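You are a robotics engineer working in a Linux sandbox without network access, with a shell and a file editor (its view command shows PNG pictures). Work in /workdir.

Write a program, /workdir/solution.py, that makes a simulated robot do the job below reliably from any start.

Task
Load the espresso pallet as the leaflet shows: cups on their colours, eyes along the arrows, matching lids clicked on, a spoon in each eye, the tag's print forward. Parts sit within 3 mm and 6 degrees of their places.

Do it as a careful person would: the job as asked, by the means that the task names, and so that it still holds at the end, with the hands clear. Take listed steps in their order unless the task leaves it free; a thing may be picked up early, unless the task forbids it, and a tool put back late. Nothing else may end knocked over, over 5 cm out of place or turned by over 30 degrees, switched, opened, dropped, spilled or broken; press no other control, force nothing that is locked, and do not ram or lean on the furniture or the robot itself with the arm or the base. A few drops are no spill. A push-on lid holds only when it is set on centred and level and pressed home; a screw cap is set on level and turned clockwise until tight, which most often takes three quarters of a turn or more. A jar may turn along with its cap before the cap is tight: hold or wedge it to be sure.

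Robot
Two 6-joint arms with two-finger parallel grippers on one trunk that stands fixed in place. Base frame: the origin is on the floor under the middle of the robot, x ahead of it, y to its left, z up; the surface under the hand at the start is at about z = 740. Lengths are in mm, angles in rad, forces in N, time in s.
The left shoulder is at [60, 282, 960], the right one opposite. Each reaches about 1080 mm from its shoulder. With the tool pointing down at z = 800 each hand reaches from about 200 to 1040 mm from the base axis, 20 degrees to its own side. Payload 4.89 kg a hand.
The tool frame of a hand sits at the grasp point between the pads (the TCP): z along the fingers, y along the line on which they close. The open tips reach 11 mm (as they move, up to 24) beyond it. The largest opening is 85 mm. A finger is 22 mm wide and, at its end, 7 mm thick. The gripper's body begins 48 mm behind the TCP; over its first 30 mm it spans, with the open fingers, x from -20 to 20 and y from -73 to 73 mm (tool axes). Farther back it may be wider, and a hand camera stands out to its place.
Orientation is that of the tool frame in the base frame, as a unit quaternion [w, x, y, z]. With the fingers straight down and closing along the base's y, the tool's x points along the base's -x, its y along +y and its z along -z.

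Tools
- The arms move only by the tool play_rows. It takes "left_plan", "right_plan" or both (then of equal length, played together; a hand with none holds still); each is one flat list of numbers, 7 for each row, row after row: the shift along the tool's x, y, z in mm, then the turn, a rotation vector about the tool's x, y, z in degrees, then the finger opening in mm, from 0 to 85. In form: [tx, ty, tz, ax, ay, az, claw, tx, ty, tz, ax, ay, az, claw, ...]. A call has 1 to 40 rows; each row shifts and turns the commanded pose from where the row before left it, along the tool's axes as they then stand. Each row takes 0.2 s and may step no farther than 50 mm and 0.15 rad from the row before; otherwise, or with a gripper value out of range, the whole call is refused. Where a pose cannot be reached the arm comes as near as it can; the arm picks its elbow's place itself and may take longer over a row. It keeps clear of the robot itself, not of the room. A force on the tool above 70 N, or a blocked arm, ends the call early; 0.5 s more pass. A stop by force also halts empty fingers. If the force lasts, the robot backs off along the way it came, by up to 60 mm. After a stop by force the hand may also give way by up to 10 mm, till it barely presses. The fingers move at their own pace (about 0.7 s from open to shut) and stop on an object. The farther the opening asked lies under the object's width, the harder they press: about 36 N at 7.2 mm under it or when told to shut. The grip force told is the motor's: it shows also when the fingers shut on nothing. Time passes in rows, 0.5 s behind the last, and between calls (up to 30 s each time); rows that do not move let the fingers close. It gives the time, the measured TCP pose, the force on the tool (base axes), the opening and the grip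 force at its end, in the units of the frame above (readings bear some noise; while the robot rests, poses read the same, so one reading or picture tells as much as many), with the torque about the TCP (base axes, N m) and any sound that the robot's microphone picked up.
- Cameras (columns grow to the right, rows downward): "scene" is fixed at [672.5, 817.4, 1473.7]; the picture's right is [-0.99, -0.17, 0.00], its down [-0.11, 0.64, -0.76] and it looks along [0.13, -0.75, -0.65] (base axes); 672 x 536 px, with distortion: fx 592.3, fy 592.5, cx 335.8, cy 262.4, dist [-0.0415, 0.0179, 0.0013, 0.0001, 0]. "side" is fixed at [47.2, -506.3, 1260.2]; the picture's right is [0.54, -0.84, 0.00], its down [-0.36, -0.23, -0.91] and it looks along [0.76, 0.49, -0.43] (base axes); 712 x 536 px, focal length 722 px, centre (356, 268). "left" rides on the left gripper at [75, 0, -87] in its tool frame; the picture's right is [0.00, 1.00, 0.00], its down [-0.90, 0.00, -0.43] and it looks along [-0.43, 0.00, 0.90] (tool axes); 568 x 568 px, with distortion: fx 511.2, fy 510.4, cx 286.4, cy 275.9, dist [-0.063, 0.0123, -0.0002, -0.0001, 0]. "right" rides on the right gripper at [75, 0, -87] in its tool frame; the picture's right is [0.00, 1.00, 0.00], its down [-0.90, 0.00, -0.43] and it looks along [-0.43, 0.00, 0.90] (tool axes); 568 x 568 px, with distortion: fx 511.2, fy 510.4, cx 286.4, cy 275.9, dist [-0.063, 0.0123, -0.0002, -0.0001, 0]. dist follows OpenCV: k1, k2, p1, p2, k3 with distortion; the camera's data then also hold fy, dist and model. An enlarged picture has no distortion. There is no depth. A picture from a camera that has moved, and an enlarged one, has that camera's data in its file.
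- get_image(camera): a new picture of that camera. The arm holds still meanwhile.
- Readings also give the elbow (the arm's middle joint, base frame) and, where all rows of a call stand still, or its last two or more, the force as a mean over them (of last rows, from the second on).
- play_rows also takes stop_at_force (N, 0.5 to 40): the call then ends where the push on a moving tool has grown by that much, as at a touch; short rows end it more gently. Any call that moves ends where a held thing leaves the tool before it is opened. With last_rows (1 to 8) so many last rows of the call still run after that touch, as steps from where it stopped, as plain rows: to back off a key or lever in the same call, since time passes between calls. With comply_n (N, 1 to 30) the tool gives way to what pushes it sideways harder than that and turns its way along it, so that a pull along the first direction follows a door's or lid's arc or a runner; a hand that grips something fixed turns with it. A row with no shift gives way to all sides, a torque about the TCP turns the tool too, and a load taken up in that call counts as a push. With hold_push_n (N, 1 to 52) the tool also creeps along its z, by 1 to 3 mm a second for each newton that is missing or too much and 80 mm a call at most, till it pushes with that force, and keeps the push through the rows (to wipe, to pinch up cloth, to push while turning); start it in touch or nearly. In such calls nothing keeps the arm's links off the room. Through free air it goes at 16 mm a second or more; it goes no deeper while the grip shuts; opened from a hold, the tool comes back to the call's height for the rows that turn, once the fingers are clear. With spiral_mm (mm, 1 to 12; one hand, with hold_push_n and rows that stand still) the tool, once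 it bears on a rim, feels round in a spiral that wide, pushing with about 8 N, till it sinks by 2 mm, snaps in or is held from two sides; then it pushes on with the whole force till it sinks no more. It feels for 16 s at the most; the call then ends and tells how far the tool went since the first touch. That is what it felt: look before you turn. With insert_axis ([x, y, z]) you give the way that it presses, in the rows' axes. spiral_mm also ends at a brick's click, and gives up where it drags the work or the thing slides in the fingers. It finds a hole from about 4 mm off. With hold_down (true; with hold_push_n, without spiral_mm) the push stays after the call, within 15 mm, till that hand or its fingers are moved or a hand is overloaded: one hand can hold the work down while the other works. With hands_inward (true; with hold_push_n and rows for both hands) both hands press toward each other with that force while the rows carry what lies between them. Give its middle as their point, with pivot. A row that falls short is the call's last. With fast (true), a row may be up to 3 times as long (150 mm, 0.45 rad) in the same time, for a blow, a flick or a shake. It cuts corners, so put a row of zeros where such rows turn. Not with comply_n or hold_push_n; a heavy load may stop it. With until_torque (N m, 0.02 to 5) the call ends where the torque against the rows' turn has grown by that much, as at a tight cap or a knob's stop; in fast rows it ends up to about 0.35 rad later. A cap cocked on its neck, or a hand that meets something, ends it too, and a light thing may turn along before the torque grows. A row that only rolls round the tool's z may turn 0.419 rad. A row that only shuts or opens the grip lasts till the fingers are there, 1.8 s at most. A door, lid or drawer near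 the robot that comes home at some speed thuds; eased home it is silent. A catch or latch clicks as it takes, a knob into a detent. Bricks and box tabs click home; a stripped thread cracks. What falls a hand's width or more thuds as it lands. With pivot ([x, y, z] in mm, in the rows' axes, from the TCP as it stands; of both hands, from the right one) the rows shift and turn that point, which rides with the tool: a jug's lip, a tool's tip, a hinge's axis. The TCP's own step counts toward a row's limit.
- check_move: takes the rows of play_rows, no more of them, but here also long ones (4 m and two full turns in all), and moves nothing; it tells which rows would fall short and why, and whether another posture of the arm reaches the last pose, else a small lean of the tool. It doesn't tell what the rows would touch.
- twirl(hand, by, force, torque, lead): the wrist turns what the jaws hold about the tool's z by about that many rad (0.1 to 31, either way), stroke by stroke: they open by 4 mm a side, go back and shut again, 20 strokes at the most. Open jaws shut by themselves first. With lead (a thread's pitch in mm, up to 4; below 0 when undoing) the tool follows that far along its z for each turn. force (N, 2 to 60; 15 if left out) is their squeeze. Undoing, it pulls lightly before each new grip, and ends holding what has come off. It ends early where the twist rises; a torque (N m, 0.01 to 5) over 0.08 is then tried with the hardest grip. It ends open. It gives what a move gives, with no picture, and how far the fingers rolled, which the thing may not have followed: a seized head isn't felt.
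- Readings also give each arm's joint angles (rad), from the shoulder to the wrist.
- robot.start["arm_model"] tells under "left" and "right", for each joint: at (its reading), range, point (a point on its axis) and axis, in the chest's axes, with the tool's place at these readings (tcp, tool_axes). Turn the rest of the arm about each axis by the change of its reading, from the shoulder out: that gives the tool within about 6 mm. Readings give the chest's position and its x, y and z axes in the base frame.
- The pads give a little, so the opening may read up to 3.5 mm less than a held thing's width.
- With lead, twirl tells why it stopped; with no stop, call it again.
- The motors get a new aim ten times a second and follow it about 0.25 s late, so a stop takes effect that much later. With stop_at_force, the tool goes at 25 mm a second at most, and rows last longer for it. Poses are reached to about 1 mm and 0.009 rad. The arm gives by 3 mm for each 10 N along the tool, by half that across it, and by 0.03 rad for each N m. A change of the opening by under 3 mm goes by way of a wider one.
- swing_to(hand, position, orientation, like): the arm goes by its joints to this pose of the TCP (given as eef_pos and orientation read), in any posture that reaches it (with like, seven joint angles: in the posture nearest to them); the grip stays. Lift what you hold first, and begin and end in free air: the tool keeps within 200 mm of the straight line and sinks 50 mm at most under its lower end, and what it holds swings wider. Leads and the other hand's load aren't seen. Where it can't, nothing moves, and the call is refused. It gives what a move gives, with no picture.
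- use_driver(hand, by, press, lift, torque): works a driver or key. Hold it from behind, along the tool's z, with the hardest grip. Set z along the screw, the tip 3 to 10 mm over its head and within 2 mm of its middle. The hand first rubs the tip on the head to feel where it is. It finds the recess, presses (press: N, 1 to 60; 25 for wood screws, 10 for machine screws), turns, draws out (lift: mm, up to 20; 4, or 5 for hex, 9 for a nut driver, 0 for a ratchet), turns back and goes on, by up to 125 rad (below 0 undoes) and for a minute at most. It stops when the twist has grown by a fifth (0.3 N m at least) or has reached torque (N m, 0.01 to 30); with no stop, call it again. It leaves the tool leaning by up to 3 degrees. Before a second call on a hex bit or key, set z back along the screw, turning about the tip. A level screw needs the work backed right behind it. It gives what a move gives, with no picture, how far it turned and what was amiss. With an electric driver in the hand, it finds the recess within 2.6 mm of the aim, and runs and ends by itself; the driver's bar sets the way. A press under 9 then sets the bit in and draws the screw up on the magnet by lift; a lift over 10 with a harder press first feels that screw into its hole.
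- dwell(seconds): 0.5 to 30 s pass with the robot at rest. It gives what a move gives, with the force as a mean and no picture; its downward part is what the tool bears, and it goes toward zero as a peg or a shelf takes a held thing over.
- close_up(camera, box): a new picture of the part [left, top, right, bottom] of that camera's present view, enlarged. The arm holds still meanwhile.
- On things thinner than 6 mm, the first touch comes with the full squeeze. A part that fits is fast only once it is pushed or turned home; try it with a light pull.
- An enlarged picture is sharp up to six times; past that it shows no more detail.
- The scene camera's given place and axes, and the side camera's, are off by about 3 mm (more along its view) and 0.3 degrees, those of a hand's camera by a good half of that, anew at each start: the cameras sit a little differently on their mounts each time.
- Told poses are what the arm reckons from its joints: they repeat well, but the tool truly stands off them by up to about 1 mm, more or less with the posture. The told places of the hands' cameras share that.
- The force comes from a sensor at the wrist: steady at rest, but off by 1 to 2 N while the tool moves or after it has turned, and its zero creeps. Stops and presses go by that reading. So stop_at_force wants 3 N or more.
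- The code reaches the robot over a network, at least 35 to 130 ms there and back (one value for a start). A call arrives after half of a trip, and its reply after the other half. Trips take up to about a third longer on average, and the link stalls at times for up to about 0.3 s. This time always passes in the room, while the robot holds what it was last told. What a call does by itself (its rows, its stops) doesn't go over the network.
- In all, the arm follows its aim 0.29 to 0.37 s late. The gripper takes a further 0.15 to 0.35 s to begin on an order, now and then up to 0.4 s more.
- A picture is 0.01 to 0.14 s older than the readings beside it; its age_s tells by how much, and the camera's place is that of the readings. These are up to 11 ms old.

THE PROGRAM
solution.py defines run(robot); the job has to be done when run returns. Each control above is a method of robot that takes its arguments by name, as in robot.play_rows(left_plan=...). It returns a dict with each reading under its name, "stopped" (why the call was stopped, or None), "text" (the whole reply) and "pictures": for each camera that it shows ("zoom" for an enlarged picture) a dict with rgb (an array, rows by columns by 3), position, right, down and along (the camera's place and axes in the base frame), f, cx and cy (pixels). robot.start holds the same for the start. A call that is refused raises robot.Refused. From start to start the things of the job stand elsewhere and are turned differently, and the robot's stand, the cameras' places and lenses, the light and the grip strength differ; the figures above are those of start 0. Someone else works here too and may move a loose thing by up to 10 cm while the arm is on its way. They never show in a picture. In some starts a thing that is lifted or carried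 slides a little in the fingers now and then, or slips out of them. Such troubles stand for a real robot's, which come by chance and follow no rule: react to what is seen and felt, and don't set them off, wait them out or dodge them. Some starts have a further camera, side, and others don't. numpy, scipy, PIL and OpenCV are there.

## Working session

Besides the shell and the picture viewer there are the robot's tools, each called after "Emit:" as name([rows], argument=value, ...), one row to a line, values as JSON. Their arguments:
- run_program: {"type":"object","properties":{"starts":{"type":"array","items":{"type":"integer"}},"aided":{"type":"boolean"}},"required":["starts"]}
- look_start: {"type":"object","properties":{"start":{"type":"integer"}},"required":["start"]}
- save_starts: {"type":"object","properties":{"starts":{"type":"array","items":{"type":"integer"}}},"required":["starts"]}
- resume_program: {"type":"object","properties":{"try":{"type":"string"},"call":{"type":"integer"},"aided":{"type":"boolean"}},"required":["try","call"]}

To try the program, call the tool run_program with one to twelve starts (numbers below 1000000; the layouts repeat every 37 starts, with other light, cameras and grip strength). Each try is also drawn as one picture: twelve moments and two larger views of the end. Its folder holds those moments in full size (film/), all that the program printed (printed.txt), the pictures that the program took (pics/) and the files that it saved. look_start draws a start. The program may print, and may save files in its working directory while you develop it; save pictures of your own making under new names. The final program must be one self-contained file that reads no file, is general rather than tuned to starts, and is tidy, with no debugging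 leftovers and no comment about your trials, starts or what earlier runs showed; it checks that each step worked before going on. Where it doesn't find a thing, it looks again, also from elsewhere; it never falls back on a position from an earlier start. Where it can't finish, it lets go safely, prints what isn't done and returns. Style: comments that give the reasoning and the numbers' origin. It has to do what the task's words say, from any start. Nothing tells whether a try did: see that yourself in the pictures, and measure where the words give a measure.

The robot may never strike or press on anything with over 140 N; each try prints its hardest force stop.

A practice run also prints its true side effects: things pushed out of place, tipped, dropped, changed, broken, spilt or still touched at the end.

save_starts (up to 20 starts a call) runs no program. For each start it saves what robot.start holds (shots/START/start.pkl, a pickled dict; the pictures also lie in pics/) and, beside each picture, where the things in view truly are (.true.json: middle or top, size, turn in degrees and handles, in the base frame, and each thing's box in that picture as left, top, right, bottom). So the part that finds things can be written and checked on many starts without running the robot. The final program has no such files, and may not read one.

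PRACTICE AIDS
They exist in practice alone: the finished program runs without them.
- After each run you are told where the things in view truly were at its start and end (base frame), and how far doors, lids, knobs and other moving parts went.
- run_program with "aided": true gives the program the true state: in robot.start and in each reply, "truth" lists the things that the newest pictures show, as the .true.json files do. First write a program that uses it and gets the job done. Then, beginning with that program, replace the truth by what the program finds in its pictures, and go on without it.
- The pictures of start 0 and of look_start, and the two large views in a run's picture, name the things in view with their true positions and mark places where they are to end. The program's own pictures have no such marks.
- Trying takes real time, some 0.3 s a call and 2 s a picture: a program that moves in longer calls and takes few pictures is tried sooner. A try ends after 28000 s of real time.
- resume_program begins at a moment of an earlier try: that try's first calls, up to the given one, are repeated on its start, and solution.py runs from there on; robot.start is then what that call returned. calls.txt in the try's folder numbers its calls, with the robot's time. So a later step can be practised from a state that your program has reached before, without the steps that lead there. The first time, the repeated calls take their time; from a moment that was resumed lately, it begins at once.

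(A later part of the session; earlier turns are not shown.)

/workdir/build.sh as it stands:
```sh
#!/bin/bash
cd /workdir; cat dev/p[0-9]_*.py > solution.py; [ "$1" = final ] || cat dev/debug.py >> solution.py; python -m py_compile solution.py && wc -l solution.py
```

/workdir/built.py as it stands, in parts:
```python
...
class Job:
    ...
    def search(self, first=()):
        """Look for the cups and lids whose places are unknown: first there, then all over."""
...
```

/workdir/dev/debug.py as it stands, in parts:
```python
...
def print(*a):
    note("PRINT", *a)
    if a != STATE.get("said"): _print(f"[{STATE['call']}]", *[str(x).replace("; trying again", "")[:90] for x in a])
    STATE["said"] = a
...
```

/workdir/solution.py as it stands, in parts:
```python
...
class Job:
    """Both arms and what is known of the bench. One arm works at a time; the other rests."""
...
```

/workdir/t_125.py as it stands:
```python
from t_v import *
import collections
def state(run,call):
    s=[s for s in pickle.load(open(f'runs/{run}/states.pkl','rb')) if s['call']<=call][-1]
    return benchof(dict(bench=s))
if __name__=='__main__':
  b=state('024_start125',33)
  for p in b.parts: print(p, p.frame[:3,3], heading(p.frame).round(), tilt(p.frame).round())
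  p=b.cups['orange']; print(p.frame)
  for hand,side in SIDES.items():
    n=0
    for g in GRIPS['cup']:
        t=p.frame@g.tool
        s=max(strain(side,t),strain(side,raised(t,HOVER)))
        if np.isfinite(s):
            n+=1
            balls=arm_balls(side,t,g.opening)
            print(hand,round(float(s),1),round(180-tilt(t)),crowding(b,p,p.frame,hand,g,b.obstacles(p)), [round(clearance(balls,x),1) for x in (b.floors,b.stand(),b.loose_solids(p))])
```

View /workdir/v/s1.png

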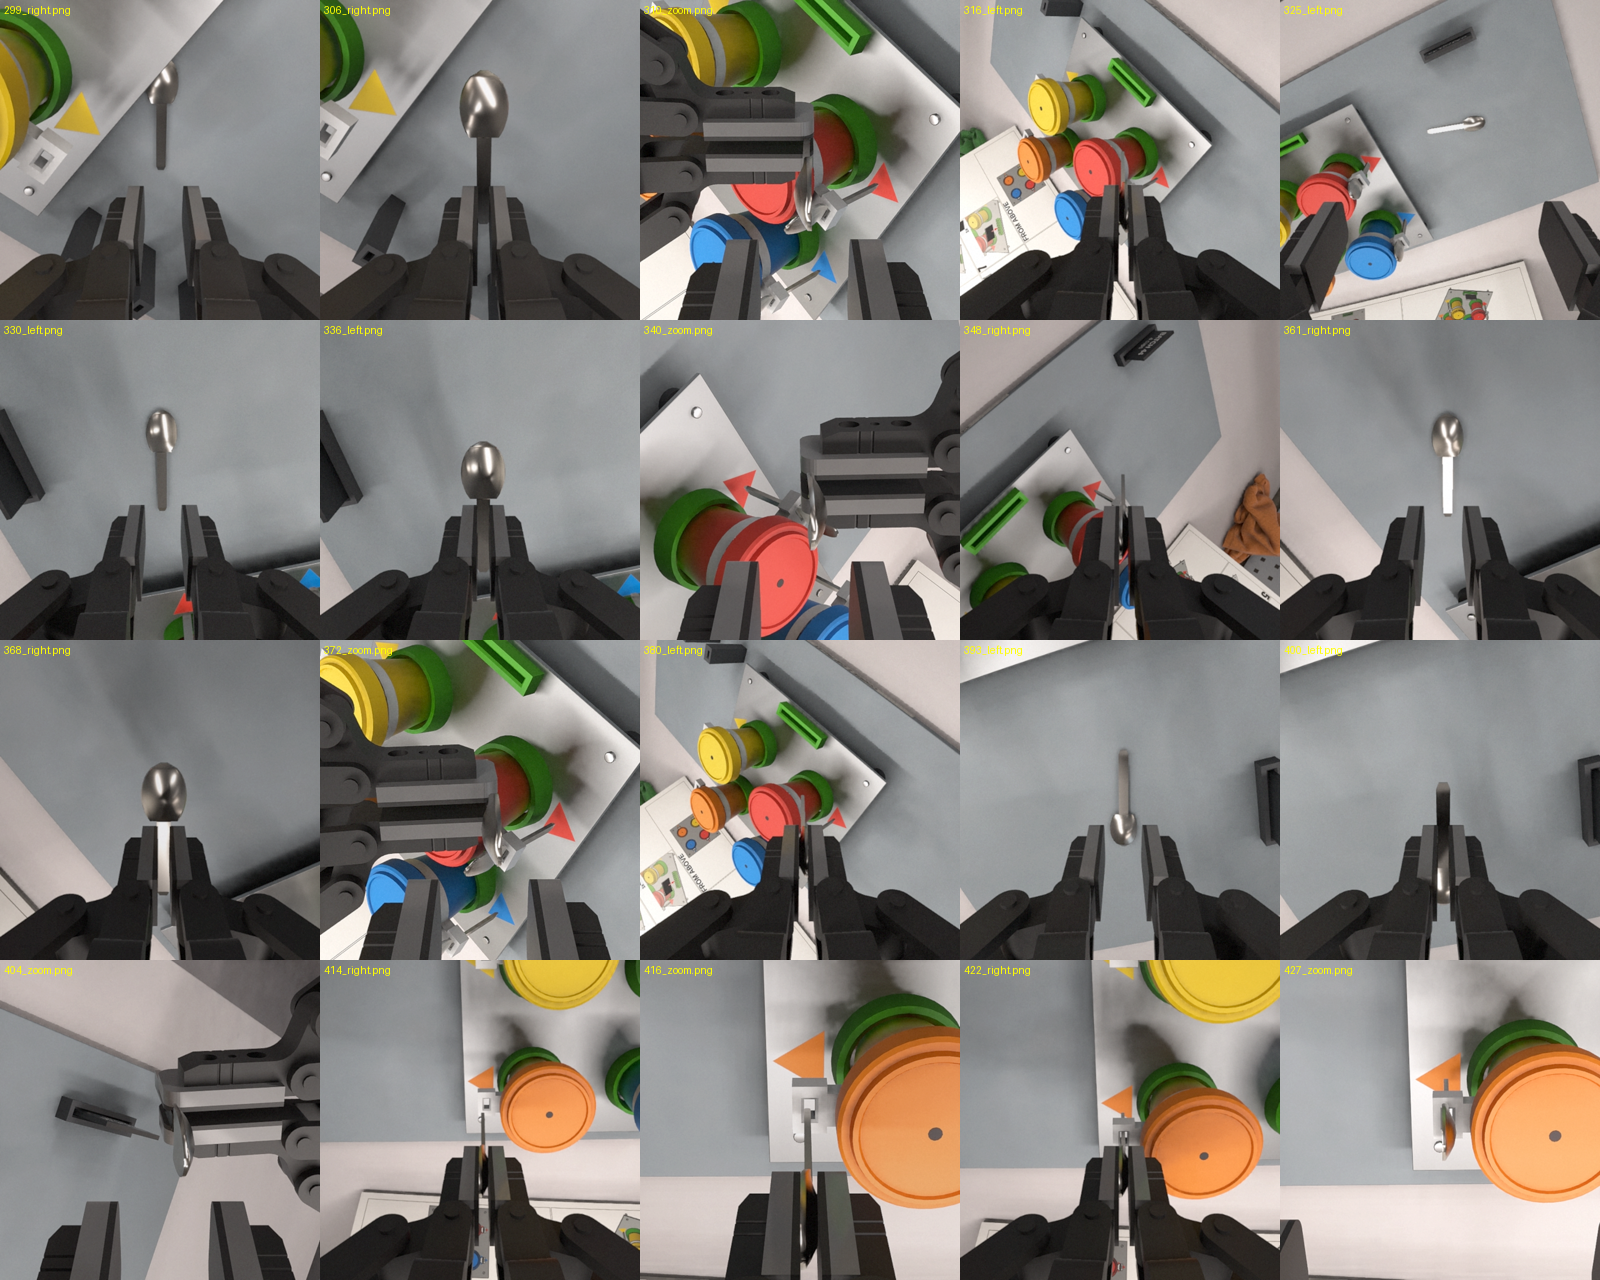

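View /workdir/v/s2.png

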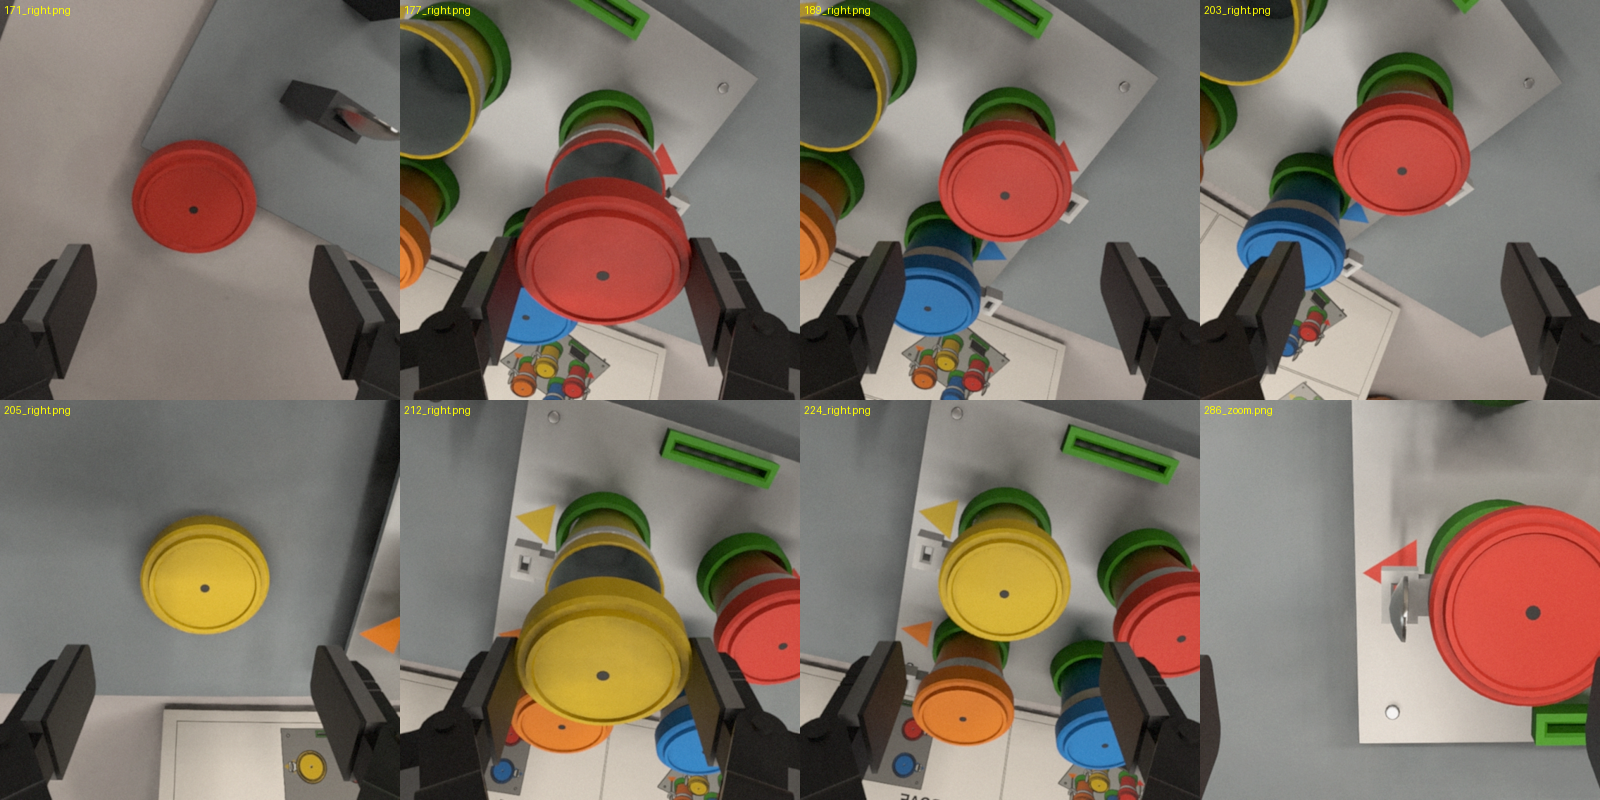

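```bash
cd /workdir && python - <<'EOF'
import glob,os
L=[l.split() for l in open('runs/042_start279/calls.txt') if l[0].isdigit()]
ps=sorted([os.path.basename(p) for p in glob.glob('runs/042_start279/pics/*.png') if not os.path.basename(p).startswith('000')])
k=0
for l in L:
    tag=''
    if l[3]!='play_rows': tag=ps[k]; k+=1
    if 140<int(l[0])<195: print(*l,tag)
EOF
head -3 runs/042_start279/calls.txt; grep -h -c "snap" runs/039*/log.txt | tr '\n' ' '; grep -l "press_home\|TOUCH" runs/0[34]*/log.txt | head -20; sed -n 1,80p dev/debug.py
```

```text
141 297.7 s play_rows 
142 300.6 s play_rows 
143 302.9 s play_rows 
144 304.1 s play_rows 
145 309.4 s play_rows 
146 309.4 s get_image 177_right.png
147 310.4 s play_rows 
148 313.1 s play_rows 
149 314.2 s play_rows 
150 315.2 s play_rows 
151 316.3 s play_rows 
152 317.4 s play_rows 
153 318.2 s play_rows 
154 319.5 s play_rows 
155 321.0 s play_rows 
156 322.8 s play_rows 
157 322.9 s get_image 189_right.png
158 324.5 s play_rows 
159 328.4 s play_rows 
160 329.4 s play_rows 
161 330.5 s play_rows 
162 331.6 s play_rows 
163 332.9 s play_rows 
164 334.0 s play_rows 
165 335.0 s play_rows 
166 336.1 s play_rows 
167 337.4 s play_rows 
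168 338.9 s play_rows 
169 340.7 s play_rows 
170 340.8 s get_image 203_right.png
171 344.2 s play_rows 
172 344.3 s get_image 205_right.png
173 345.2 s play_rows 
174 348.1 s play_rows 
175 350.0 s play_rows 
176 351.2 s play_rows 
177 353.6 s play_rows 
178 353.6 s get_image 212_right.png
179 354.6 s play_rows 
180 357.3 s play_rows 
181 358.4 s play_rows 
182 359.4 s play_rows 
183 360.5 s play_rows 
184 361.6 s play_rows 
185 362.5 s play_rows 
186 363.9 s play_rows 
187 365.4 s play_rows 
188 366.7 s play_rows 
189 366.8 s get_image 224_right.png
190 373.9 s play_rows 
191 373.9 s get_image 226_right.png
192 374.9 s play_rows 
193 377.7 s play_rows 
194 379.0 s play_rows 
1 3.4 s play_rows
2 5.9 s play_rows
3 6.0 s get_image
4 4 4 4 4 4 4 4 4 4 4 4 

# ================================================================ DEBUG (development only)
import pickle, time, traceback
np.set_printoptions(precision=1, suppress=True, linewidth=200)
LOG = open("log.txt", "w")
STATE = {"call": 0, "t": 0.0, "truth": [], "ctx": [], "views": []}
def note(*a):
    LOG.write(f"[{STATE['call']:3d} {STATE['t']:5.1f}] " + " ".join(str(x) for x in a) + "\n"); LOG.flush()
def brief(f):
    return "None" if f is None else f"{f[:3, 3]} h{heading(f):.1f} T{tilt(f):.1f}"
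class Spy:
    def __init__(self, robot):
        self._r, self.start, self.Refused = robot, robot.start, robot.Refused
    def __getattr__(self, name):
        def call(**k):
            rep = getattr(self._r, name)(**k)
            STATE["call"] += 1; STATE["t"] = rep.get("t", STATE["t"])
            if "truth" in rep and rep.get("pictures"): STATE["truth"] = rep["truth"]
            if name == "play_rows":
                h = "left" if "left_plan" in k else "right"
                rows = np.array(k[h + "_plan"]).reshape(-1, 7)
                opts = {a: b for a, b in k.items() if not a.endswith("_plan")}
                note("   play", h[0], len(rows), "claw", rows[-1, 6], opts or "", "->", np.array(rep[h + "_eef_pos"]), "Tq", np.array(rep[h + "_wrist_torque"]) * 100, "w", rep[h + "_width"], "F", np.array(rep[h + "_wrist_force"]), (rep["stopped"] or "")[:110], ("HEARD " + rep["heard"]) if "heard" in rep else "")
            return rep
        return call
TN = {"cup": "espresso cup", "lid": "espresso lid", "spoon": "tasting spoon", "tag": "batch tag"}
def versus(kind, f):
    if f is None: return ""
    c = apply(f, (9, 0, 31) if kind == "cup" else MIDDLES[kind])
    ts = [t for t in STATE["truth"] if t["name"] == TN[kind]]
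    if not ts: return ""
    t = min(ts, key=lambda t: length(np.array(t["centre"]) - c))
    off = {"cup": 0, "lid": 0, "spoon": 90, "tag": 90}[kind]
    return f"| err {c - t['centre']} yaw {(heading(f) - t['yaw'] - off + 180) % 360 - 180:.1f} trueT {t['tilt']}"
def wrap(cls, name, after=None, before=None):
    old = getattr(cls, name)
    def new(self, *a, **k):
        if before: before(self, *a, **k)
        r = old(self, *a, **k)
        if after: after(self, r, *a, **k)
        return r
    setattr(cls, name, new)
def looked(self, view, *a, **k):
    view.call = STATE["call"]
    b = STATE["job"].bench
    STATE["views"].append(dict(call=STATE["call"], hand=self.hand, opening=min(self.width(), 85), mount=self.mount, zoom=bool(a), truth=STATE["truth"], held=self.part and (str(self.part), self.grip),
        bench=b and dict(pallet=b.pallet, leaflet=b.leaflet, parts={str(p): dict(vars(p)) for p in b.parts})))
    if self.part: STATE["views"][-1]["held"] = (str(self.part), tuple(self.grip))
    pickle.dump(STATE["views"], open("views.pkl", "wb"))
wrap(Arm, "look", looked)
wrap(Job, "__init__", lambda s, r, *a: (STATE.update(job=s), note("mounts", [x.mount[:3, 3] for x in s.arms.values()])))
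wrap(Job, "find_bench", lambda s, r: note("pallet", brief(s.bench.pallet), "leaflet", brief(s.bench.leaflet)))
wrap(Job, "search", lambda s, r, *a: note("searched; missing", [str(p) for p in s.bench.parts if p.frame is None]))
wrap(Job, "track", lambda s, r, v, p: note("track", p, r, brief(p.frame), "eye" if p.eye_seen else "", "share %.2f" % STATE.get("share", 0), versus(p.kind, p.frame), "misfit", np.array(s.bench.misfit(p)) if s.bench.misfit(p)[0] < 20 else ""))
wrap(Job, "plan", lambda s, r, p: note("PLAN", p, r[0].hand, "final" if r[0].final else "stop", brief(r[0].end), "lean %.0f/%.0f" % (180 - tilt(p.frame @ r[0].grip.tool), 180 - tilt(r[0].end @ r[0].grip.tool)), "cost", r[0].grip.cost))
def held_after(s, r, v, arm):
    f = v.tool @ inv(arm.grip.tool); d = inv(v.tool) @ f @ STATE["grip0"]
    m = np.array(MIDDLES[arm.part.kind]); mv = apply(inv(arm.grip.tool), m) - apply(inv(STATE["grip0"]), m)
    note("hold", arm.part, "moved", mv, np.degrees(rotation_vector(d)), "share %.2f" % STATE.get("share", 0), versus(arm.part.kind, f))
wrap(Job, "measure_hold", held_after, lambda s, v, arm: STATE.update(grip0=arm.grip.tool))
wrap(Job, "aim_at", lambda s, r, v, p, m, h: note("goal", p, "shift", (r - m.end)[:3, 3], "turn %.1f" % heading(r @ inv(m.end)), versus("cup", r @ inv(m.end) @ s.bench.cups[p.colour].frame) if p.kind in ("lid", "spoon") and m.final else ""))
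wrap(Job, "square", lambda s, r, *a: note("SQUARED"))
wrap(Job, "check", lambda s, r, v, p: note("INSPECT", p, np.array(s.bench.misfit(p)), "ok" if s.in_place(p) else "NOT OK"))
wrap(Arm, "lower", lambda s, r, t, *a, **k: note("   lowered: off", (s.measured() - t)[:3, 3], "lag before", STATE["lag"]), lambda s, *a, **k: STATE.update(lag=(s.measured() - s.aim)[:3, 3]))
wrap(Job, "hand_over", lambda s, r, a: note("HANDED", s.other(a).part, "w", s.other(a).width()))
def spy_on(name, show):
    old = globals()[name]
    def new(*a, **k):
        t0 = time.process_time(); r = old(*a, **k); note(name, show(r, *a), "cpu %.1f" % (time.process_time() - t0)); return r
    globals()[name] = new
spy_on("spot_fallen", lambda r, v, b, p, pts: f"{p} {r[0]:.2f} {brief(r[1])} {versus(p.kind, r[1])}")
spy_on("refind_fallen", lambda r, v, b, p: f"{p} {r[0]:.2f} {brief(r[1])} {versus(p.kind, r[1])}")
spy_on("plan_floor_grip", lambda r, *a: r and (r[0], *r[1], *r[2:]))
spy_on("plan_meeting", lambda r, *a: r and brief(r[0]))
spy_on("see_offered", lambda r, v, p, t, g: f"share {r[1]:.2f} moved {brief(g.tool @ inv(t) @ r[0])} {versus(p.kind, r[0])}")
spy_on("camera_mount", lambda r, *a: f"{r[0]:.2f} {r[1][:3, 3]}")
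spy_on("see_eye", lambda r, v, b, c, *a: f"{r[1]} {brief(r[0])} {versus('cup', r[0])}")
_refit = refit
def refit(*a, **k):
```

```bash
cd /workdir && sed -n 80,200p dev/debug.py; python - <<'EOF'
import glob,re
# every lid pressing in the logs: where the snap was heard, and the presses with shut fingers
n=0;ns=0
for f in sorted(glob.glob('runs/0[234]*/log.txt')):
    L=open(f).read().split('\n')
    for i,l in enumerate(L):
        if 'INSPECT' in l and ' lid' in l:
            n+=1
            if 'NOT OK' in l and float(re.search(r'\[\s*([\d.]+)',l[12:]).group(1))<6 if re.search(r'\[\s*([\d.]+)',l[12:]) else False:
                ns+=1; print(f,l); print('\n'.join('      '+x[:190] for x in L[i-10:i+22] if 'play' in x or 'track' in x or 'INSP' in x)) if ns<4 else None
print(n,ns)
EOF
```

```text
def refit(*a, **k):
    r = _refit(*a, **k); STATE["share"] = r[1]; return r
_print = print
def print(*a):
    note("PRINT", *a)
    if a != STATE.get("said"): _print(f"[{STATE['call']}]", *[str(x).replace("; trying again", "")[:90] for x in a])
    STATE["said"] = a
STATES = []
def snapshot(job):
    b = job.bench
    if b is None: return
    STATES.append(dict(call=STATE["call"], mounts={h: a.mount for h, a in job.arms.items()}, pallet=b.pallet, leaflet=b.leaflet, parts={str(p): dict(vars(p)) for p in b.parts}))
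    pickle.dump(STATES, open("states.pkl", "wb"))
wrap(Job, "recover", lambda s, r, *a: snapshot(s))
def before_advance(s, p):
    if STATE.get("cur") is not p: snapshot(s); note("LOAD", p)
    STATE["cur"] = p
wrap(Job, "advance", None, before_advance)
SKIP = set()
_open, _load = Job.open_steps, Job.load
Job.open_steps = lambda s: [p for p in _open(s) if p not in SKIP and not (p.kind in ("lid", "spoon") and s.bench.cups[p.colour] in SKIP)]
def load(self):
    while True:
        try:
            return _load(self)
        except Setback as why:
            print("FAILED", why); SKIP.add(self.open_steps()[0]); self.withdraw()
Job.load = load
_review = Job.review
def review(self):
    if SKIP: return
    global refit
    old = refit
    def refit(v, p, *a, **k):
        r = old(v, p, *a, **k); note("review", p, "%.2f" % r[1]); return r
    try: _review(self)
    finally: refit = old
Job.review = review
_run = run
def run(robot):
    try:
        _run(Spy(robot))
    except Exception:
        note(traceback.format_exc()); raise
    finally:
        _print("calls", STATE["call"], "t", STATE["t"], "cpu", round(time.process_time()))
runs/021_start87/log.txt [140 271.9] INSPECT red lid [0.  0.2] NOT OK
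      [132 263.0]    play r 2 claw 0.0  -> [781.3  58.6 842.7] Tq [-4. -2.  0.] w 60.5 F [-0.4  0.   3. ]  
      [133 264.1]    play r 2 claw 0.0  -> [781.6  58.8 842.5] Tq [-2.  1.  1.] w 60.5 F [-0.9 -0.5  8.5]  
      [134 265.2]    play r 2 claw 0.0  -> [781.5  58.5 840.5] Tq [-3. -6.  1.] w 60.5 F [-0.5  0.5 11.8]  
      [135 266.3]    play r 2 claw 0.0  -> [781.6  58.5 837.2] Tq [-3. -3.  1.] w 60.5 F [-0.2  0.4 11.1]  
      [136 267.2]    play r 1 claw 0.0  -> [781.9  58.5 838. ] Tq [-2. -2.  0.] w 60.5 F [-0.3  0.2 -0.6]  
      [137 268.5]    play r 1 claw 76.0  -> [781.9  58.4 838. ] Tq [ 1. -1.  0.] w 76.3 F [-0.1  0.  -0.3]  
      [138 270.0]    play r 4 claw 76.0  -> [781.   57.7 892.5] Tq [-3.  4. -1.] w 76.3 F [ 0.4  0.2 -0.7]  
      [139 271.9]    play r 1 claw 70.0  -> [781.   57.6 892.5] Tq [-3.  1. -1.] w 70.1 F [ 0.1  0.2 -0.9]  
      [140 271.9] track red lid True [781.7  58.8 823.1] h90.1 T0.2  share 0.97 | err [ 0.7 -1.2  0.1] yaw -69.9 trueT 0 misfit [1.3 0.2]
      [140 271.9] INSPECT red lid [0.  0.2] NOT OK
      [141 278.7]    play r 26 claw 70.0  -> [ 328.  -304.8 1040. ] Tq [-10.  20.  -2.] w 70.1 F [ 1.4  0.8 -1.9]  
      [142 285.2]    play l 25 claw 0.0  -> [780.1  59.1 914. ] Tq [40. -2. -9.] w 0.0 F [ 0.4 -2.8  0.6]  
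      [143 289.1]    play l 16 claw 0.0 {'stop_at_force': 3} -> [781.1  58.3 862.6] Tq [ 2.  1. -2.] w 0.0 F [ 0.  -0.2  0.1]  
      [144 290.4]    play l 3 claw 0.0  -> [781.   58.2 860.3] Tq [2. 0. 0.] w 0.0 F [-0.3  0.   2.3]  
      [145 291.5]    play l 2 claw 0.0  -> [781.2  58.1 860. ] Tq [ 6.  2. -1.] w 0.0 F [-0.7 -0.1  7.9]  
      [146 292.9]    play l 3 claw 0.0  -> [781.6  58.1 859.7] Tq [9. 0. 0.] w 0.0 F [-1.  -0.2 11.8]  
      [147 294.2]    play l 3 claw 0.0  -> [781.7  57.8 859. ] Tq [ 4. 12. -1.] w 0.0 F [-1.9  0.3 15.3]  HEARD snap
      [148 295.9]    play l 5 claw 70.0  -> [780.5  59.  914.7] Tq [-2.  1. -3.] w 70.1 F [ 0.1  0.1 -0.6]  
      [149 295.9] track red lid True [781.9  58.8 821.3] h90.5 T0.1  share 0.96 | err [-0.1 -0.2 -0.7] yaw -69.5 trueT 0 misfit [1.2 0.1]
      [149 295.9] INSPECT red lid [0.  0.1] ok
      [150 302.2]    play l 25 claw 70.0  -> [ 299.3  350.8 1039.7] Tq [ 3.  4. -1.] w 70.1 F [ 0.4 -0.3  0.1]  
      [151 307.1]    play r 19 claw 76.0  -> [644.2 -42.5 822.2] Tq [-8. 15. -2.] w 76.0 F [ 1.3  0.8 -1.8]  
      [152 307.1] track yellow lid True [650.5 -42.7 746.2] h-0.0 T11.9  share 0.60 | err [ 0.  -0.6  0. ] yaw -32.0 trueT 12 misfit 
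      [153 308.2]    play r 1 claw 76.0  -> [646.8 -42.9 807.9] Tq [-9. 18.  1.] w 76.0 F [ 1.4  0.8 -1.9]  
      [154 311.1]    play r 11 claw 76.0 {'stop_at_force': 6} -> [646.7 -42.7 767.9] Tq [-2.  1. -1.] w 76.0 F [0.1 0.2 0.4]  
      [155 313.3]    play r 1 claw 0.0  -> [646.6 -42.7 768.1] Tq [-4. -1. -2.] w 60.1 F [0.  0.3 0.2]  
      [156 314.6]    play r 3 claw 0.0  -> [646.9 -42.8 821.8] Tq [ 0. -3. -4.] w 60.1 F [-0.2  0.  -0.6]  
runs/024_start127/log.txt [171 345.2] INSPECT yellow lid [0.  0.3] NOT OK
      [163 334.9]    play r 1 claw 0.0  -> [781.1  70.1 858.7] Tq [-4. 11. -1.] w 59.7 F [ 0.9  0.3 -1. ]  
      [164 337.6]    play r 10 claw 0.0 {'stop_at_force': 3} -> [781.2  70.2 843.5] Tq [-3. 11.  1.] w 59.1 F [ 0.7  0.2 -0.1]  
      [165 338.8]    play r 2 claw 0.0  -> [781.5  70.  839.7] Tq [-10.  -3.   1.] w 59.1 F [-0.2  0.7  0.1]  
      [166 340.0]    play r 2 claw 0.0  -> [781.1  70.3 837.2] Tq [-2.  9. -2.] w 59.1 F [0.6 0.2 0.7]  
      [167 340.9]    play r 1 claw 0.0  -> [781.1  70.2 837.2] Tq [-2.  5. -1.] w 59.1 F [0.3 0.3 0.9]  
      [168 342.3]    play r 1 claw 76.0  -> [781.2  70.1 836.8] Tq [ 3. 11.  0.] w 76.6 F [ 0.8 -0.2 -0.3]  
      [169 343.8]    play r 4 claw 76.0  -> [781.2  69.4 891. ] Tq [ 1.  3. -1.] w 76.6 F [ 0.2 -0.1 -0.8]  
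      [170 345.2]    play r 1 claw 70.0  -> [781.3  69.3 891. ] Tq [-4. -2. -1.] w 70.3 F [-0.1  0.3 -0.8]  
      [171 345.2] track yellow lid True [781.2  69.8 823.3] h14.8 T0.3  share 0.96 | err [ 0.1 -0.2  0.3] yaw -26.2 trueT 0 misfit [1.9 0.3]
      [171 345.2] INSPECT yellow lid [0.  0.3] NOT OK
      [172 351.7]    play r 25 claw 70.0  -> [ 329.9 -305.3 1039.4] Tq [9. 5. 0.] w 70.3 F [ 0.3 -0.6 -0.2]  
      [173 358.3]    play l 24 claw 0.0  -> [779.   69.  913.6] Tq [ -4. -37. -10.] w 0.0 F [-3.8  0.6 -2.2]  
      [174 362.2]    play l 16 claw 0.0 {'stop_at_force': 3} -> [779.9  69.2 862.4] Tq [-2.  2.  2.] w 0.0 F [ 0.1  0.2 -0.2]  
      [175 363.4]    play l 2 claw 0.0  -> [780.2  69.2 860.4] Tq [-5.  3.  0.] w 0.0 F [-0.2  0.6  1.9]  
      [176 364.8]    play l 3 claw 0.0  -> [780.4  69.1 860.1] Tq [-4.  3.  1.] w 0.0 F [-0.9  0.6  7.9]  
      [177 366.1]    play l 3 claw 0.0  -> [780.9  68.8 859.8] Tq [-3.  2.  0.] w 0.0 F [-1.1  0.6 11.4]  
      [178 367.5]    play l 3 claw 0.0  -> [781.   69.1 858.8] Tq [-4. 16. -2.] w 0.0 F [-1.8  1.1 14.9]  HEARD snap
      [179 369.2]    play l 5 claw 70.0  -> [779.5  68.7 913.8] Tq [-10.   1.  -4.] w 70.0 F [ 0.1  0.7 -0.6]  
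      [180 369.2] track yellow lid True [781.6  69.4 821.8] h14.6 T0.5  share 0.94 | err [-0.4  0.4 -0.2] yaw -26.4 trueT 0 misfit [1.7 0.5]
      [180 369.2] INSPECT yellow lid [0.2 0.5] ok
      [181 376.1]    play l 25 claw 20.0  -> [713.6 -14.9 878.4] Tq [ 6. 49. 12.] w 20.5 F [ 5.2 -0.9  2.5]  
      [182 376.1] track blue spoon True [714.5 -15.6 752. ] h-0.4 T0.3  share 0.80 | err [-0.5 -0.8  0. ] yaw -0.4 trueT 0 misfit 
      [183 377.2]    play l 1 claw 20.0  -> [714.6 -15.8 864.4] Tq [ 5. 57. 15.] w 20.5 F [ 5.7 -0.9  3.1]  
      [184 380.2]    play l 11 claw 20.0 {'stop_at_force': 6} -> [714.5 -16.2 825.3] Tq [-2. -9. -1.] w 20.5 F [-0.5  0.1 -0.1]  
      [185 381.8]    play l 1 claw 0.0  -> [714.6 -16.3 825.3] Tq [-3. -4. -1.] w 5.0 F [-0.1  0.2 -0.2]  
      [186 383.1]    play l 3 claw 0.0  -> [714.3 -16.  878.9] Tq [-4. -3. -3.] w 5.0 F [-0.2  0.2 -0.6]  
      [187 389.7]    play l 28 claw 0.0  -> [870.6 196.5 907.1] Tq [-20. -66. -18.] w 5.0 F [-6.7  1.9 -3.9]  
412 2
```

```bash
cd /workdir && ./build.sh && cat >> solution.py <<'EOF'
_open2 = Job.open_steps
Job.open_steps = lambda s: [p for p in _open2(s) if p.kind in ("cup", "lid")]
Job.review = lambda s: None
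EOF
python -m py_compile solution.py
```

```text
2644 solution.py
```

Emit:
run_program(starts=[279,316], aided=true)

```text
start 279: the program ran to its end; ended at 355 s after 177 calls; force stops 0; side effects: none; picture: runs/043_start279/film.png
truly, at the start (base frame, mm): espresso cup middle [708.0, 84.0, 759.0], turned 85.0 degrees; tasting spoon middle [815.0, -215.0, 787.0], turned -90.0 degrees; espresso cup middle [856.0, 158.0, 779.0], turned -85.0 degrees; tasting spoon middle [815.0, -265.0, 787.0], turned -90.0 degrees; espresso cup middle [1006.0, 84.0, 779.0], turned 85.0 degrees; tasting spoon middle [815.0, -315.0, 787.0], turned -90.0 degrees; espresso cup middle [933.0, 294.0, 771.0], turned 29.0 degrees; tasting spoon middle [815.0, -365.0, 787.0], turned -90.0 degrees; batch tag middle [800.0, 135.0, 766.0], turned -90.0 degrees; espresso lid middle [999.0, -485.0, 747.0], turned -1.0 degrees; espresso lid middle [743.0, -246.0, 752.0], turned 40.0 degrees; espresso lid middle [795.0, -431.0, 753.0], turned -36.0 degrees; espresso lid middle [950.0, -256.0, 755.0], turned -96.0 degrees
truly, at the end (base frame, mm): espresso cup middle [972.0, -31.0, 799.0], turned 92.0 degrees; tasting spoon middle [815.0, -215.0, 787.0], turned -90.0 degrees; espresso cup middle [971.0, -139.0, 799.0], turned -90.0 degrees; tasting spoon middle [815.0, -265.0, 787.0], turned -90.0 degrees; espresso cup middle [882.0, -32.0, 799.0], turned 91.0 degrees; tasting spoon middle [815.0, -315.0, 787.0], turned -90.0 degrees; espresso cup middle [882.0, -139.0, 799.0], turned -90.0 degrees; tasting spoon middle [815.0, -365.0, 787.0], turned -90.0 degrees; batch tag middle [800.0, 135.0, 766.0], turned -90.0 degrees; espresso lid middle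 [972.0, -40.0, 829.0], turned 62.0 degrees; espresso lid middle [971.0, -131.0, 829.0], turned -154.0 degrees; espresso lid middle [882.0, -41.0, 829.0], turned 54.0 degrees; espresso lid middle [882.0, -130.0, 829.0], turned -84.0 degrees
calls 177 t 355.2 cpu 24

start 316: the program ran to its end; ended at 372 s after 178 calls; force stops 0; side effects: none; picture: runs/043_start316/film.png
truly, at the start (base frame, mm): espresso cup middle [708.0, 84.0, 759.0], turned 85.0 degrees; tasting spoon middle [815.0, -215.0, 787.0], turned -90.0 degrees; espresso cup middle [856.0, 158.0, 779.0], turned -85.0 degrees; tasting spoon middle [815.0, -265.0, 787.0], turned -90.0 degrees; espresso cup middle [1006.0, 84.0, 779.0], turned 85.0 degrees; tasting spoon middle [815.0, -315.0, 787.0], turned -90.0 degrees; espresso cup middle [933.0, 294.0, 771.0], turned 29.0 degrees; tasting spoon middle [815.0, -365.0, 787.0], turned -90.0 degrees; batch tag middle [800.0, 135.0, 766.0], turned -90.0 degrees; espresso lid middle [999.0, -485.0, 747.0], turned -1.0 degrees; espresso lid middle [743.0, -246.0, 752.0], turned 40.0 degrees; espresso lid middle [795.0, -431.0, 753.0], turned -36.0 degrees; espresso lid middle [950.0, -256.0, 755.0], turned -96.0 degrees; espresso pallet middle [915.0, -85.0, 765.0], turned -90.0 degrees; cup set board middle [900.0, -85.0, 768.0], turned -90.0 degrees
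truly, at the end (base frame, mm): espresso cup middle [971.0, -30.0, 799.0], turned 90.0 degrees; tasting spoon middle [815.0, -215.0, 787.0], turned -90.0 degrees; espresso cup middle [972.0, -138.0, 799.0], turned -90.0 degrees; tasting spoon middle [815.0, -265.0, 787.0], turned -90.0 degrees; espresso cup middle [881.0, -31.0, 799.0], turned 90.0 degrees; tasting spoon middle [815.0, -315.0, 787.0], turned -90.0 degrees; espresso cup middle [882.0, -138.0, 799.0], turned -89.0 degrees; tasting spoon middle [815.0, -365.0, 787.0], turned -90.0 degrees; batch tag middle [800.0, 135.0, 766.0], turned -90.0 degrees; espresso lid middle [971.0, -39.0, 829.0], turned 60.0 degrees; espresso lid middle [972.0, -130.0, 829.0], turned -154.0 degrees; espresso lid middle [881.0, -39.0, 829.0], turned 54.0 degrees; espresso lid middle [882.0, -129.0, 829.0], turned -82.0 degrees
calls 178 t 372.3 cpu 31
```

```bash
cd /workdir; cat t_res.py; cat bd.sh; ls dev; grep -n -A16 "LOAD red lid" runs/043_start279/log.txt | head -5; awk '/LOAD red lid/,/LOAD yellow lid/' runs/043_start279/log.txt | cut -c1-200 | tail -22
```

```text
from t_125 import *
import time
def chain(b,p,verbose=True):
    out=[]; p.eye_seen=True
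    for k in range(7):
        t0=time.time(); m=plan_move(b,p,p.frame)
        if m is None: out.append('FAIL %.1f'%(time.time()-t0)); return False,out
        hand,grip,end,final=m
        load=as_balls(apply(inv(grip.tool),skin(p.kind))); a,e=raised(p.frame@grip.tool,HOVER),raised(end@grip.tool,HOVER-10)
        via=b.way_round(a[:3,3],e[:3,3]) if p.kind in ('lid','spoon') else ()
        w=route(SIDES[hand],a,e,grip.width,load,b.obstacles(p)+b.floors,810,via)
        out.append(f"{hand[0]} w{grip.width:.0f}/{grip.opening} lean{180-tilt(a):.0f}>{180-tilt(e):.0f} T{tilt(p.frame):.0f}>{tilt(end):.0f} {time.time()-t0:.1f}s"+(' NOROUTE' if w is None else ''))
        if w is None: return False,out
        p.frame=end
        if p.kind=='lid' and 40<tilt(end)<70: p.frame=b.set_down('lid',pose(p.middle()))
        if final: return True,out
    return False,out+['LONG']
if __name__=='__main__':
  for run,call,name,flip in (('024_start125',33,'orange cup',0),('024_start118',58,'blue lid',0),('024_start117',177,'yellow lid',1),('024_start122',1487,'yellow cup',0),('024_start126',447,'red lid',1),('024_start115',66,'orange lid',1),('024_start115',66,'red cup',1)):
    b=state(run,call); p=[p for p in b.parts if str(p)==name][0]
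    if flip: p.frame=b.set_down(p.kind,p.frame@UPTURN[p.kind])
    print(run,name,chain(b,p))
#!/bin/bash
# bd.sh seed count kinds
./build.sh; cat dev/drops.py >> solution.py; echo "DROP_SEED, DROP_COUNT, DROP_KINDS = $1, $2, '$3'.split()" >> solution.py; python -m py_compile solution.py
base0.py
debug.py
drops.py
p1_geometry.py
p2_vision.py
p3_bench.py
p4_finding.py
p5_planning.py
p6_acting.py
177:[136 284.2] LOAD red lid
178-[136 284.2] PLAN red lid right final [882.2 -41.  822. ] h89.3 T0.0 lean 6/8 cost 0
179-[137 292.5]    play l 34 claw 70.0  -> [ 300.4  349.9 1039.9] Tq [-45.  22.  -2.] w 70.5 F [1.8 3.3 0.1]  
180-[138 297.0]    play r 18 claw 76.0  -> [ 794.7 -433.1  821.9] Tq [70.  0. -3.] w 75.9 F [-0.2 -4.4 -3.4]  
181-[139 297.0] track red lid True [ 795.3 -430.1  746. ] h-0.1 T11.5  share 0.53 | err [ 0.3 -0.5 -0.2] yaw 35.9 trueT 12 misfit 
[140 298.1]    play r 1 claw 76.0  -> [ 794.1 -434.1  806.8] Tq [78.  4.  1.] w 75.9 F [ 0.1 -4.9 -3.1]  
[141 301.0]    play r 11 claw 76.0 {'stop_at_force': 6} -> [ 795.2 -433.9  767.6] Tq [ -2. -10.  -2.] w 75.9 F [-0.9  0.3  0.1]  
[141 301.0]    lowered: off [ 0.4 -0.1  0. ] lag before [-0.6 -0.1 -0.7]
[142 302.9]    play r 1 claw 0.0  -> [ 795.1 -433.9  767.6] Tq [-6. -9. -2.] w 60.3 F [-0.8  0.5  0.2]  
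[143 304.1]    play r 3 claw 0.0  -> [ 795.1 -433.9  821.2] Tq [-5.  1. -3.] w 60.3 F [ 0.2  0.3 -1.2]  
[144 309.4]    play r 22 claw 0.0  -> [881.6 -42.1 886.8] Tq [-106.   12.  -12.] w 60.3 F [0.8 7.  3.2]  
[145 309.4] hold red lid moved [ 0.8  0.1 -1. ] [-1.4  0.2  0.2] share 0.94 | err [ 0.7 -0.3  1. ] yaw 36.3 trueT 2
[145 309.4] goal red lid shift [0.  0.6 0. ] turn 0.0 | err [0.4 0.6 0. ] yaw -0.7 trueT 0
[146 310.6]    play r 1 claw 0.0  -> [882.1 -39.5 860.9] Tq [-92.  14. -10.] w 60.3 F [0.7 6.  3.4]  
[147 313.3]    play r 10 claw 0.0 {'stop_at_force': 3} -> [882.2 -40.8 844.6] Tq [-5.  2.  0.] w 60.3 F [ 0.1  0.5 -0.1]  
[147 313.3]    lowered: off [ 0.1 -0.6 -0.4] lag before [-0.   0.  -1.2]
[148 314.3]    play r 2 claw 0.0  -> [882.1 -40.4 844. ] Tq [-6.  4. -1.] w 60.3 F [-0.8  0.7  4.6]  
[149 315.4]    play r 2 claw 0.0  -> [882.3 -40.5 843.8] Tq [-4.  4. -1.] w 60.3 F [-1.6  1.6 10.1]  
[150 316.5]    play r 2 claw 0.0  -> [882.8 -40.3 841.4] Tq [-1.  0. -1.] w 60.3 F [-2.3  1.3 12.3]  
[151 317.6]    play r 2 claw 0.0  -> [882.7 -40.6 837.5] Tq [-2. -1. -3.] w 60.3 F [-2.8  1.8 10.5]  HEARD snap
[152 318.4]    play r 1 claw 0.0  -> [882.3 -40.8 837.7] Tq [2. 0. 1.] w 60.3 F [0.1 0.9 2.6]  
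[153 319.7]    play r 1 claw 76.0  -> [882.  -41.1 836.5] Tq [-9.  5. -1.] w 76.5 F [ 0.6  0.6 -0.8]  
[154 321.2]    play r 4 claw 76.0  -> [882.5 -40.8 889.9] Tq [-8. -2. -4.] w 76.5 F [ 0.1  0.7 -0.8]  
[155 323.0]    play r 1 claw 70.0  -> [882.4 -40.8 890. ] Tq [-14.  -7.  -5.] w 70.5 F [-0.3  1.  -1. ]  
[156 323.0] track red lid True [882.3 -41.  821.9] h88.3 T0.1  share 0.94 | err [ 0.3  0.  -0.1] yaw 34.3 trueT 0 misfit [0.1 0.1]
[156 323.0] INSPECT red lid [0.1 0.1] ok
[156 323.0] LOAD yellow lid
```

```bash
cd /workdir && cat > solution.py <<'EOF'
import numpy as np
from scipy.spatial.transform import Rotation
def run(robot):
    r = robot.start
    def show(r):
        print(np.round(r["right_eef_pos"], 1), "F", np.round(r["right_wrist_force"], 1), "T", np.round(r["right_wrist_torque"], 2), "w", r["right_width"], r.get("heard"), r["stopped"] if "stopped" in r else "")
    def truth():
        p = robot.get_image(camera="right")
        print([(t["name"][-3:], t["centre"], t["tilt"]) for t in p["truth"] if abs(t["centre"][0] - 882) < 20 and abs(t["centre"][1] + 40) < 20])
    show(r)
    w, x, y, z = r["right_orientation"]
    R = Rotation.from_quat([x, y, z, w]).as_matrix()
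    print("tool axes", np.round(R.T, 2).tolist())
    truth()
    down = R.T @ [0, 0, -1.5]
    for k in range(5):
        if r["right_wrist_force"][2] > 50: break
        r = robot.play_rows(right_plan=[*map(float, down), 0, 0, 0, 0] * 2); show(r)
    truth()
    r = robot.play_rows(right_plan=[*map(float, -down * 10), 0, 0, 0, 0] * 5); show(r)
    truth()
EOF
```

```text
(no output)
```

Emit:
resume_program(try="042_start279", call=167, aided=true)

```text
start 279: the program ran to its end; ended at 345 s after 9 calls; force stops 0; side effects: none; picture: runs/044_start279/film.png
truly, at the start (base frame, mm): espresso cup middle [708.0, 84.0, 759.0], turned 85.0 degrees; tasting spoon middle [815.0, -215.0, 787.0], turned -90.0 degrees; espresso cup middle [856.0, 158.0, 779.0], turned -85.0 degrees; tasting spoon middle [815.0, -265.0, 787.0], turned -90.0 degrees; espresso cup middle [1006.0, 84.0, 779.0], turned 85.0 degrees; tasting spoon middle [815.0, -315.0, 787.0], turned -90.0 degrees; espresso cup middle [933.0, 294.0, 771.0], turned 29.0 degrees; tasting spoon middle [815.0, -365.0, 787.0], turned -90.0 degrees; batch tag middle [800.0, 135.0, 766.0], turned -90.0 degrees; espresso lid middle [999.0, -485.0, 747.0], turned -1.0 degrees; espresso lid middle [743.0, -246.0, 752.0], turned 40.0 degrees; espresso lid middle [795.0, -431.0, 753.0], turned -36.0 degrees; espresso lid middle [950.0, -256.0, 755.0], turned -96.0 degrees
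truly, at the end (base frame, mm): espresso cup middle [972.0, -31.0, 799.0], turned 92.0 degrees; tasting spoon middle [815.0, -215.0, 787.0], turned -90.0 degrees; espresso cup middle [971.0, -138.0, 799.0], turned -90.0 degrees; tasting spoon middle [815.0, -265.0, 787.0], turned -90.0 degrees; espresso cup middle [882.0, -32.0, 799.0], turned 90.0 degrees; tasting spoon middle [815.0, -315.0, 787.0], turned -90.0 degrees; espresso cup middle [881.0, -138.0, 799.0], turned -89.0 degrees; tasting spoon middle [815.0, -365.0, 787.0], turned -90.0 degrees; batch tag middle [800.0, 135.0, 766.0], turned -90.0 degrees; espresso lid middle [972.0, -40.0, 829.0], turned 63.0 degrees; espresso lid middle [971.0, -130.0, 829.0], turned -153.0 degrees; espresso lid middle [882.0, -41.0, 830.0], turned 54.0 degrees; espresso lid middle [950.0, -256.0, 755.0], turned -96.0 degrees; espresso pallet middle [915.0, -85.0, 765.0], turned -90.0 degrees; cup set board middle [900.0, -85.0, 768.0], turned -90.0 degrees; cup pallet leaflet middle [1156.0, -74.0, 873.0], turned -91.0 degrees
[885.6 -37.9 861.6] F [-2.2  0.6 31. ] T [-0.03  0.2   0.  ] w 0.0 None None
tool axes [[-0.68, -0.68, -0.27], [-0.7, 0.71, -0.01], [0.2, 0.19, -0.96]]
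[('cup', [882.0, -32.0, 799.0], 1), ('lid', [883.0, -41.0, 829.0], 1)]
[885.3 -37.8 861.5] F [-1.1  0.8 34.1] T [-0.13  0.17  0.  ] w 0.0 None None
[885.4 -37.7 861.5] F [-2.   0.2 38.9] T [-0.11  0.2  -0.01] w 0.0 None None
[885.6 -37.7 861.4] F [-4.2  0.9 43.8] T [-0.09  0.11 -0.04] w 0.0 None None
[885.6 -37.9 861.4] F [-4.4  1.4 47.9] T [-0.1   0.13 -0.04] w 0.0 None None
[885.7 -37.7 861.3] F [-4.6  1.1 52.9] T [-0.16  0.27 -0.03] w 0.0 None None
[('cup', [883.0, -32.0, 799.0], 0), ('lid', [883.0, -41.0, 829.0], 1)]
[885.3 -38.2 902.4] F [ 0.2  0.1 -0.5] T [ 0.03  0.01 -0.02] w 0.0 None None
[('cup', [882.0, -32.0, 799.0], 0), ('lid', [882.0, -41.0, 830.0], 0)]
```

```bash
cd /workdir; cp solution.py t_harness1.py; ./build.sh final; cmp solution.py final_v2.py && echo same; ls runs | tail -4
```

```text
2519 solution.py
same
042_start279
043_start279
043_start316
044_start279
```

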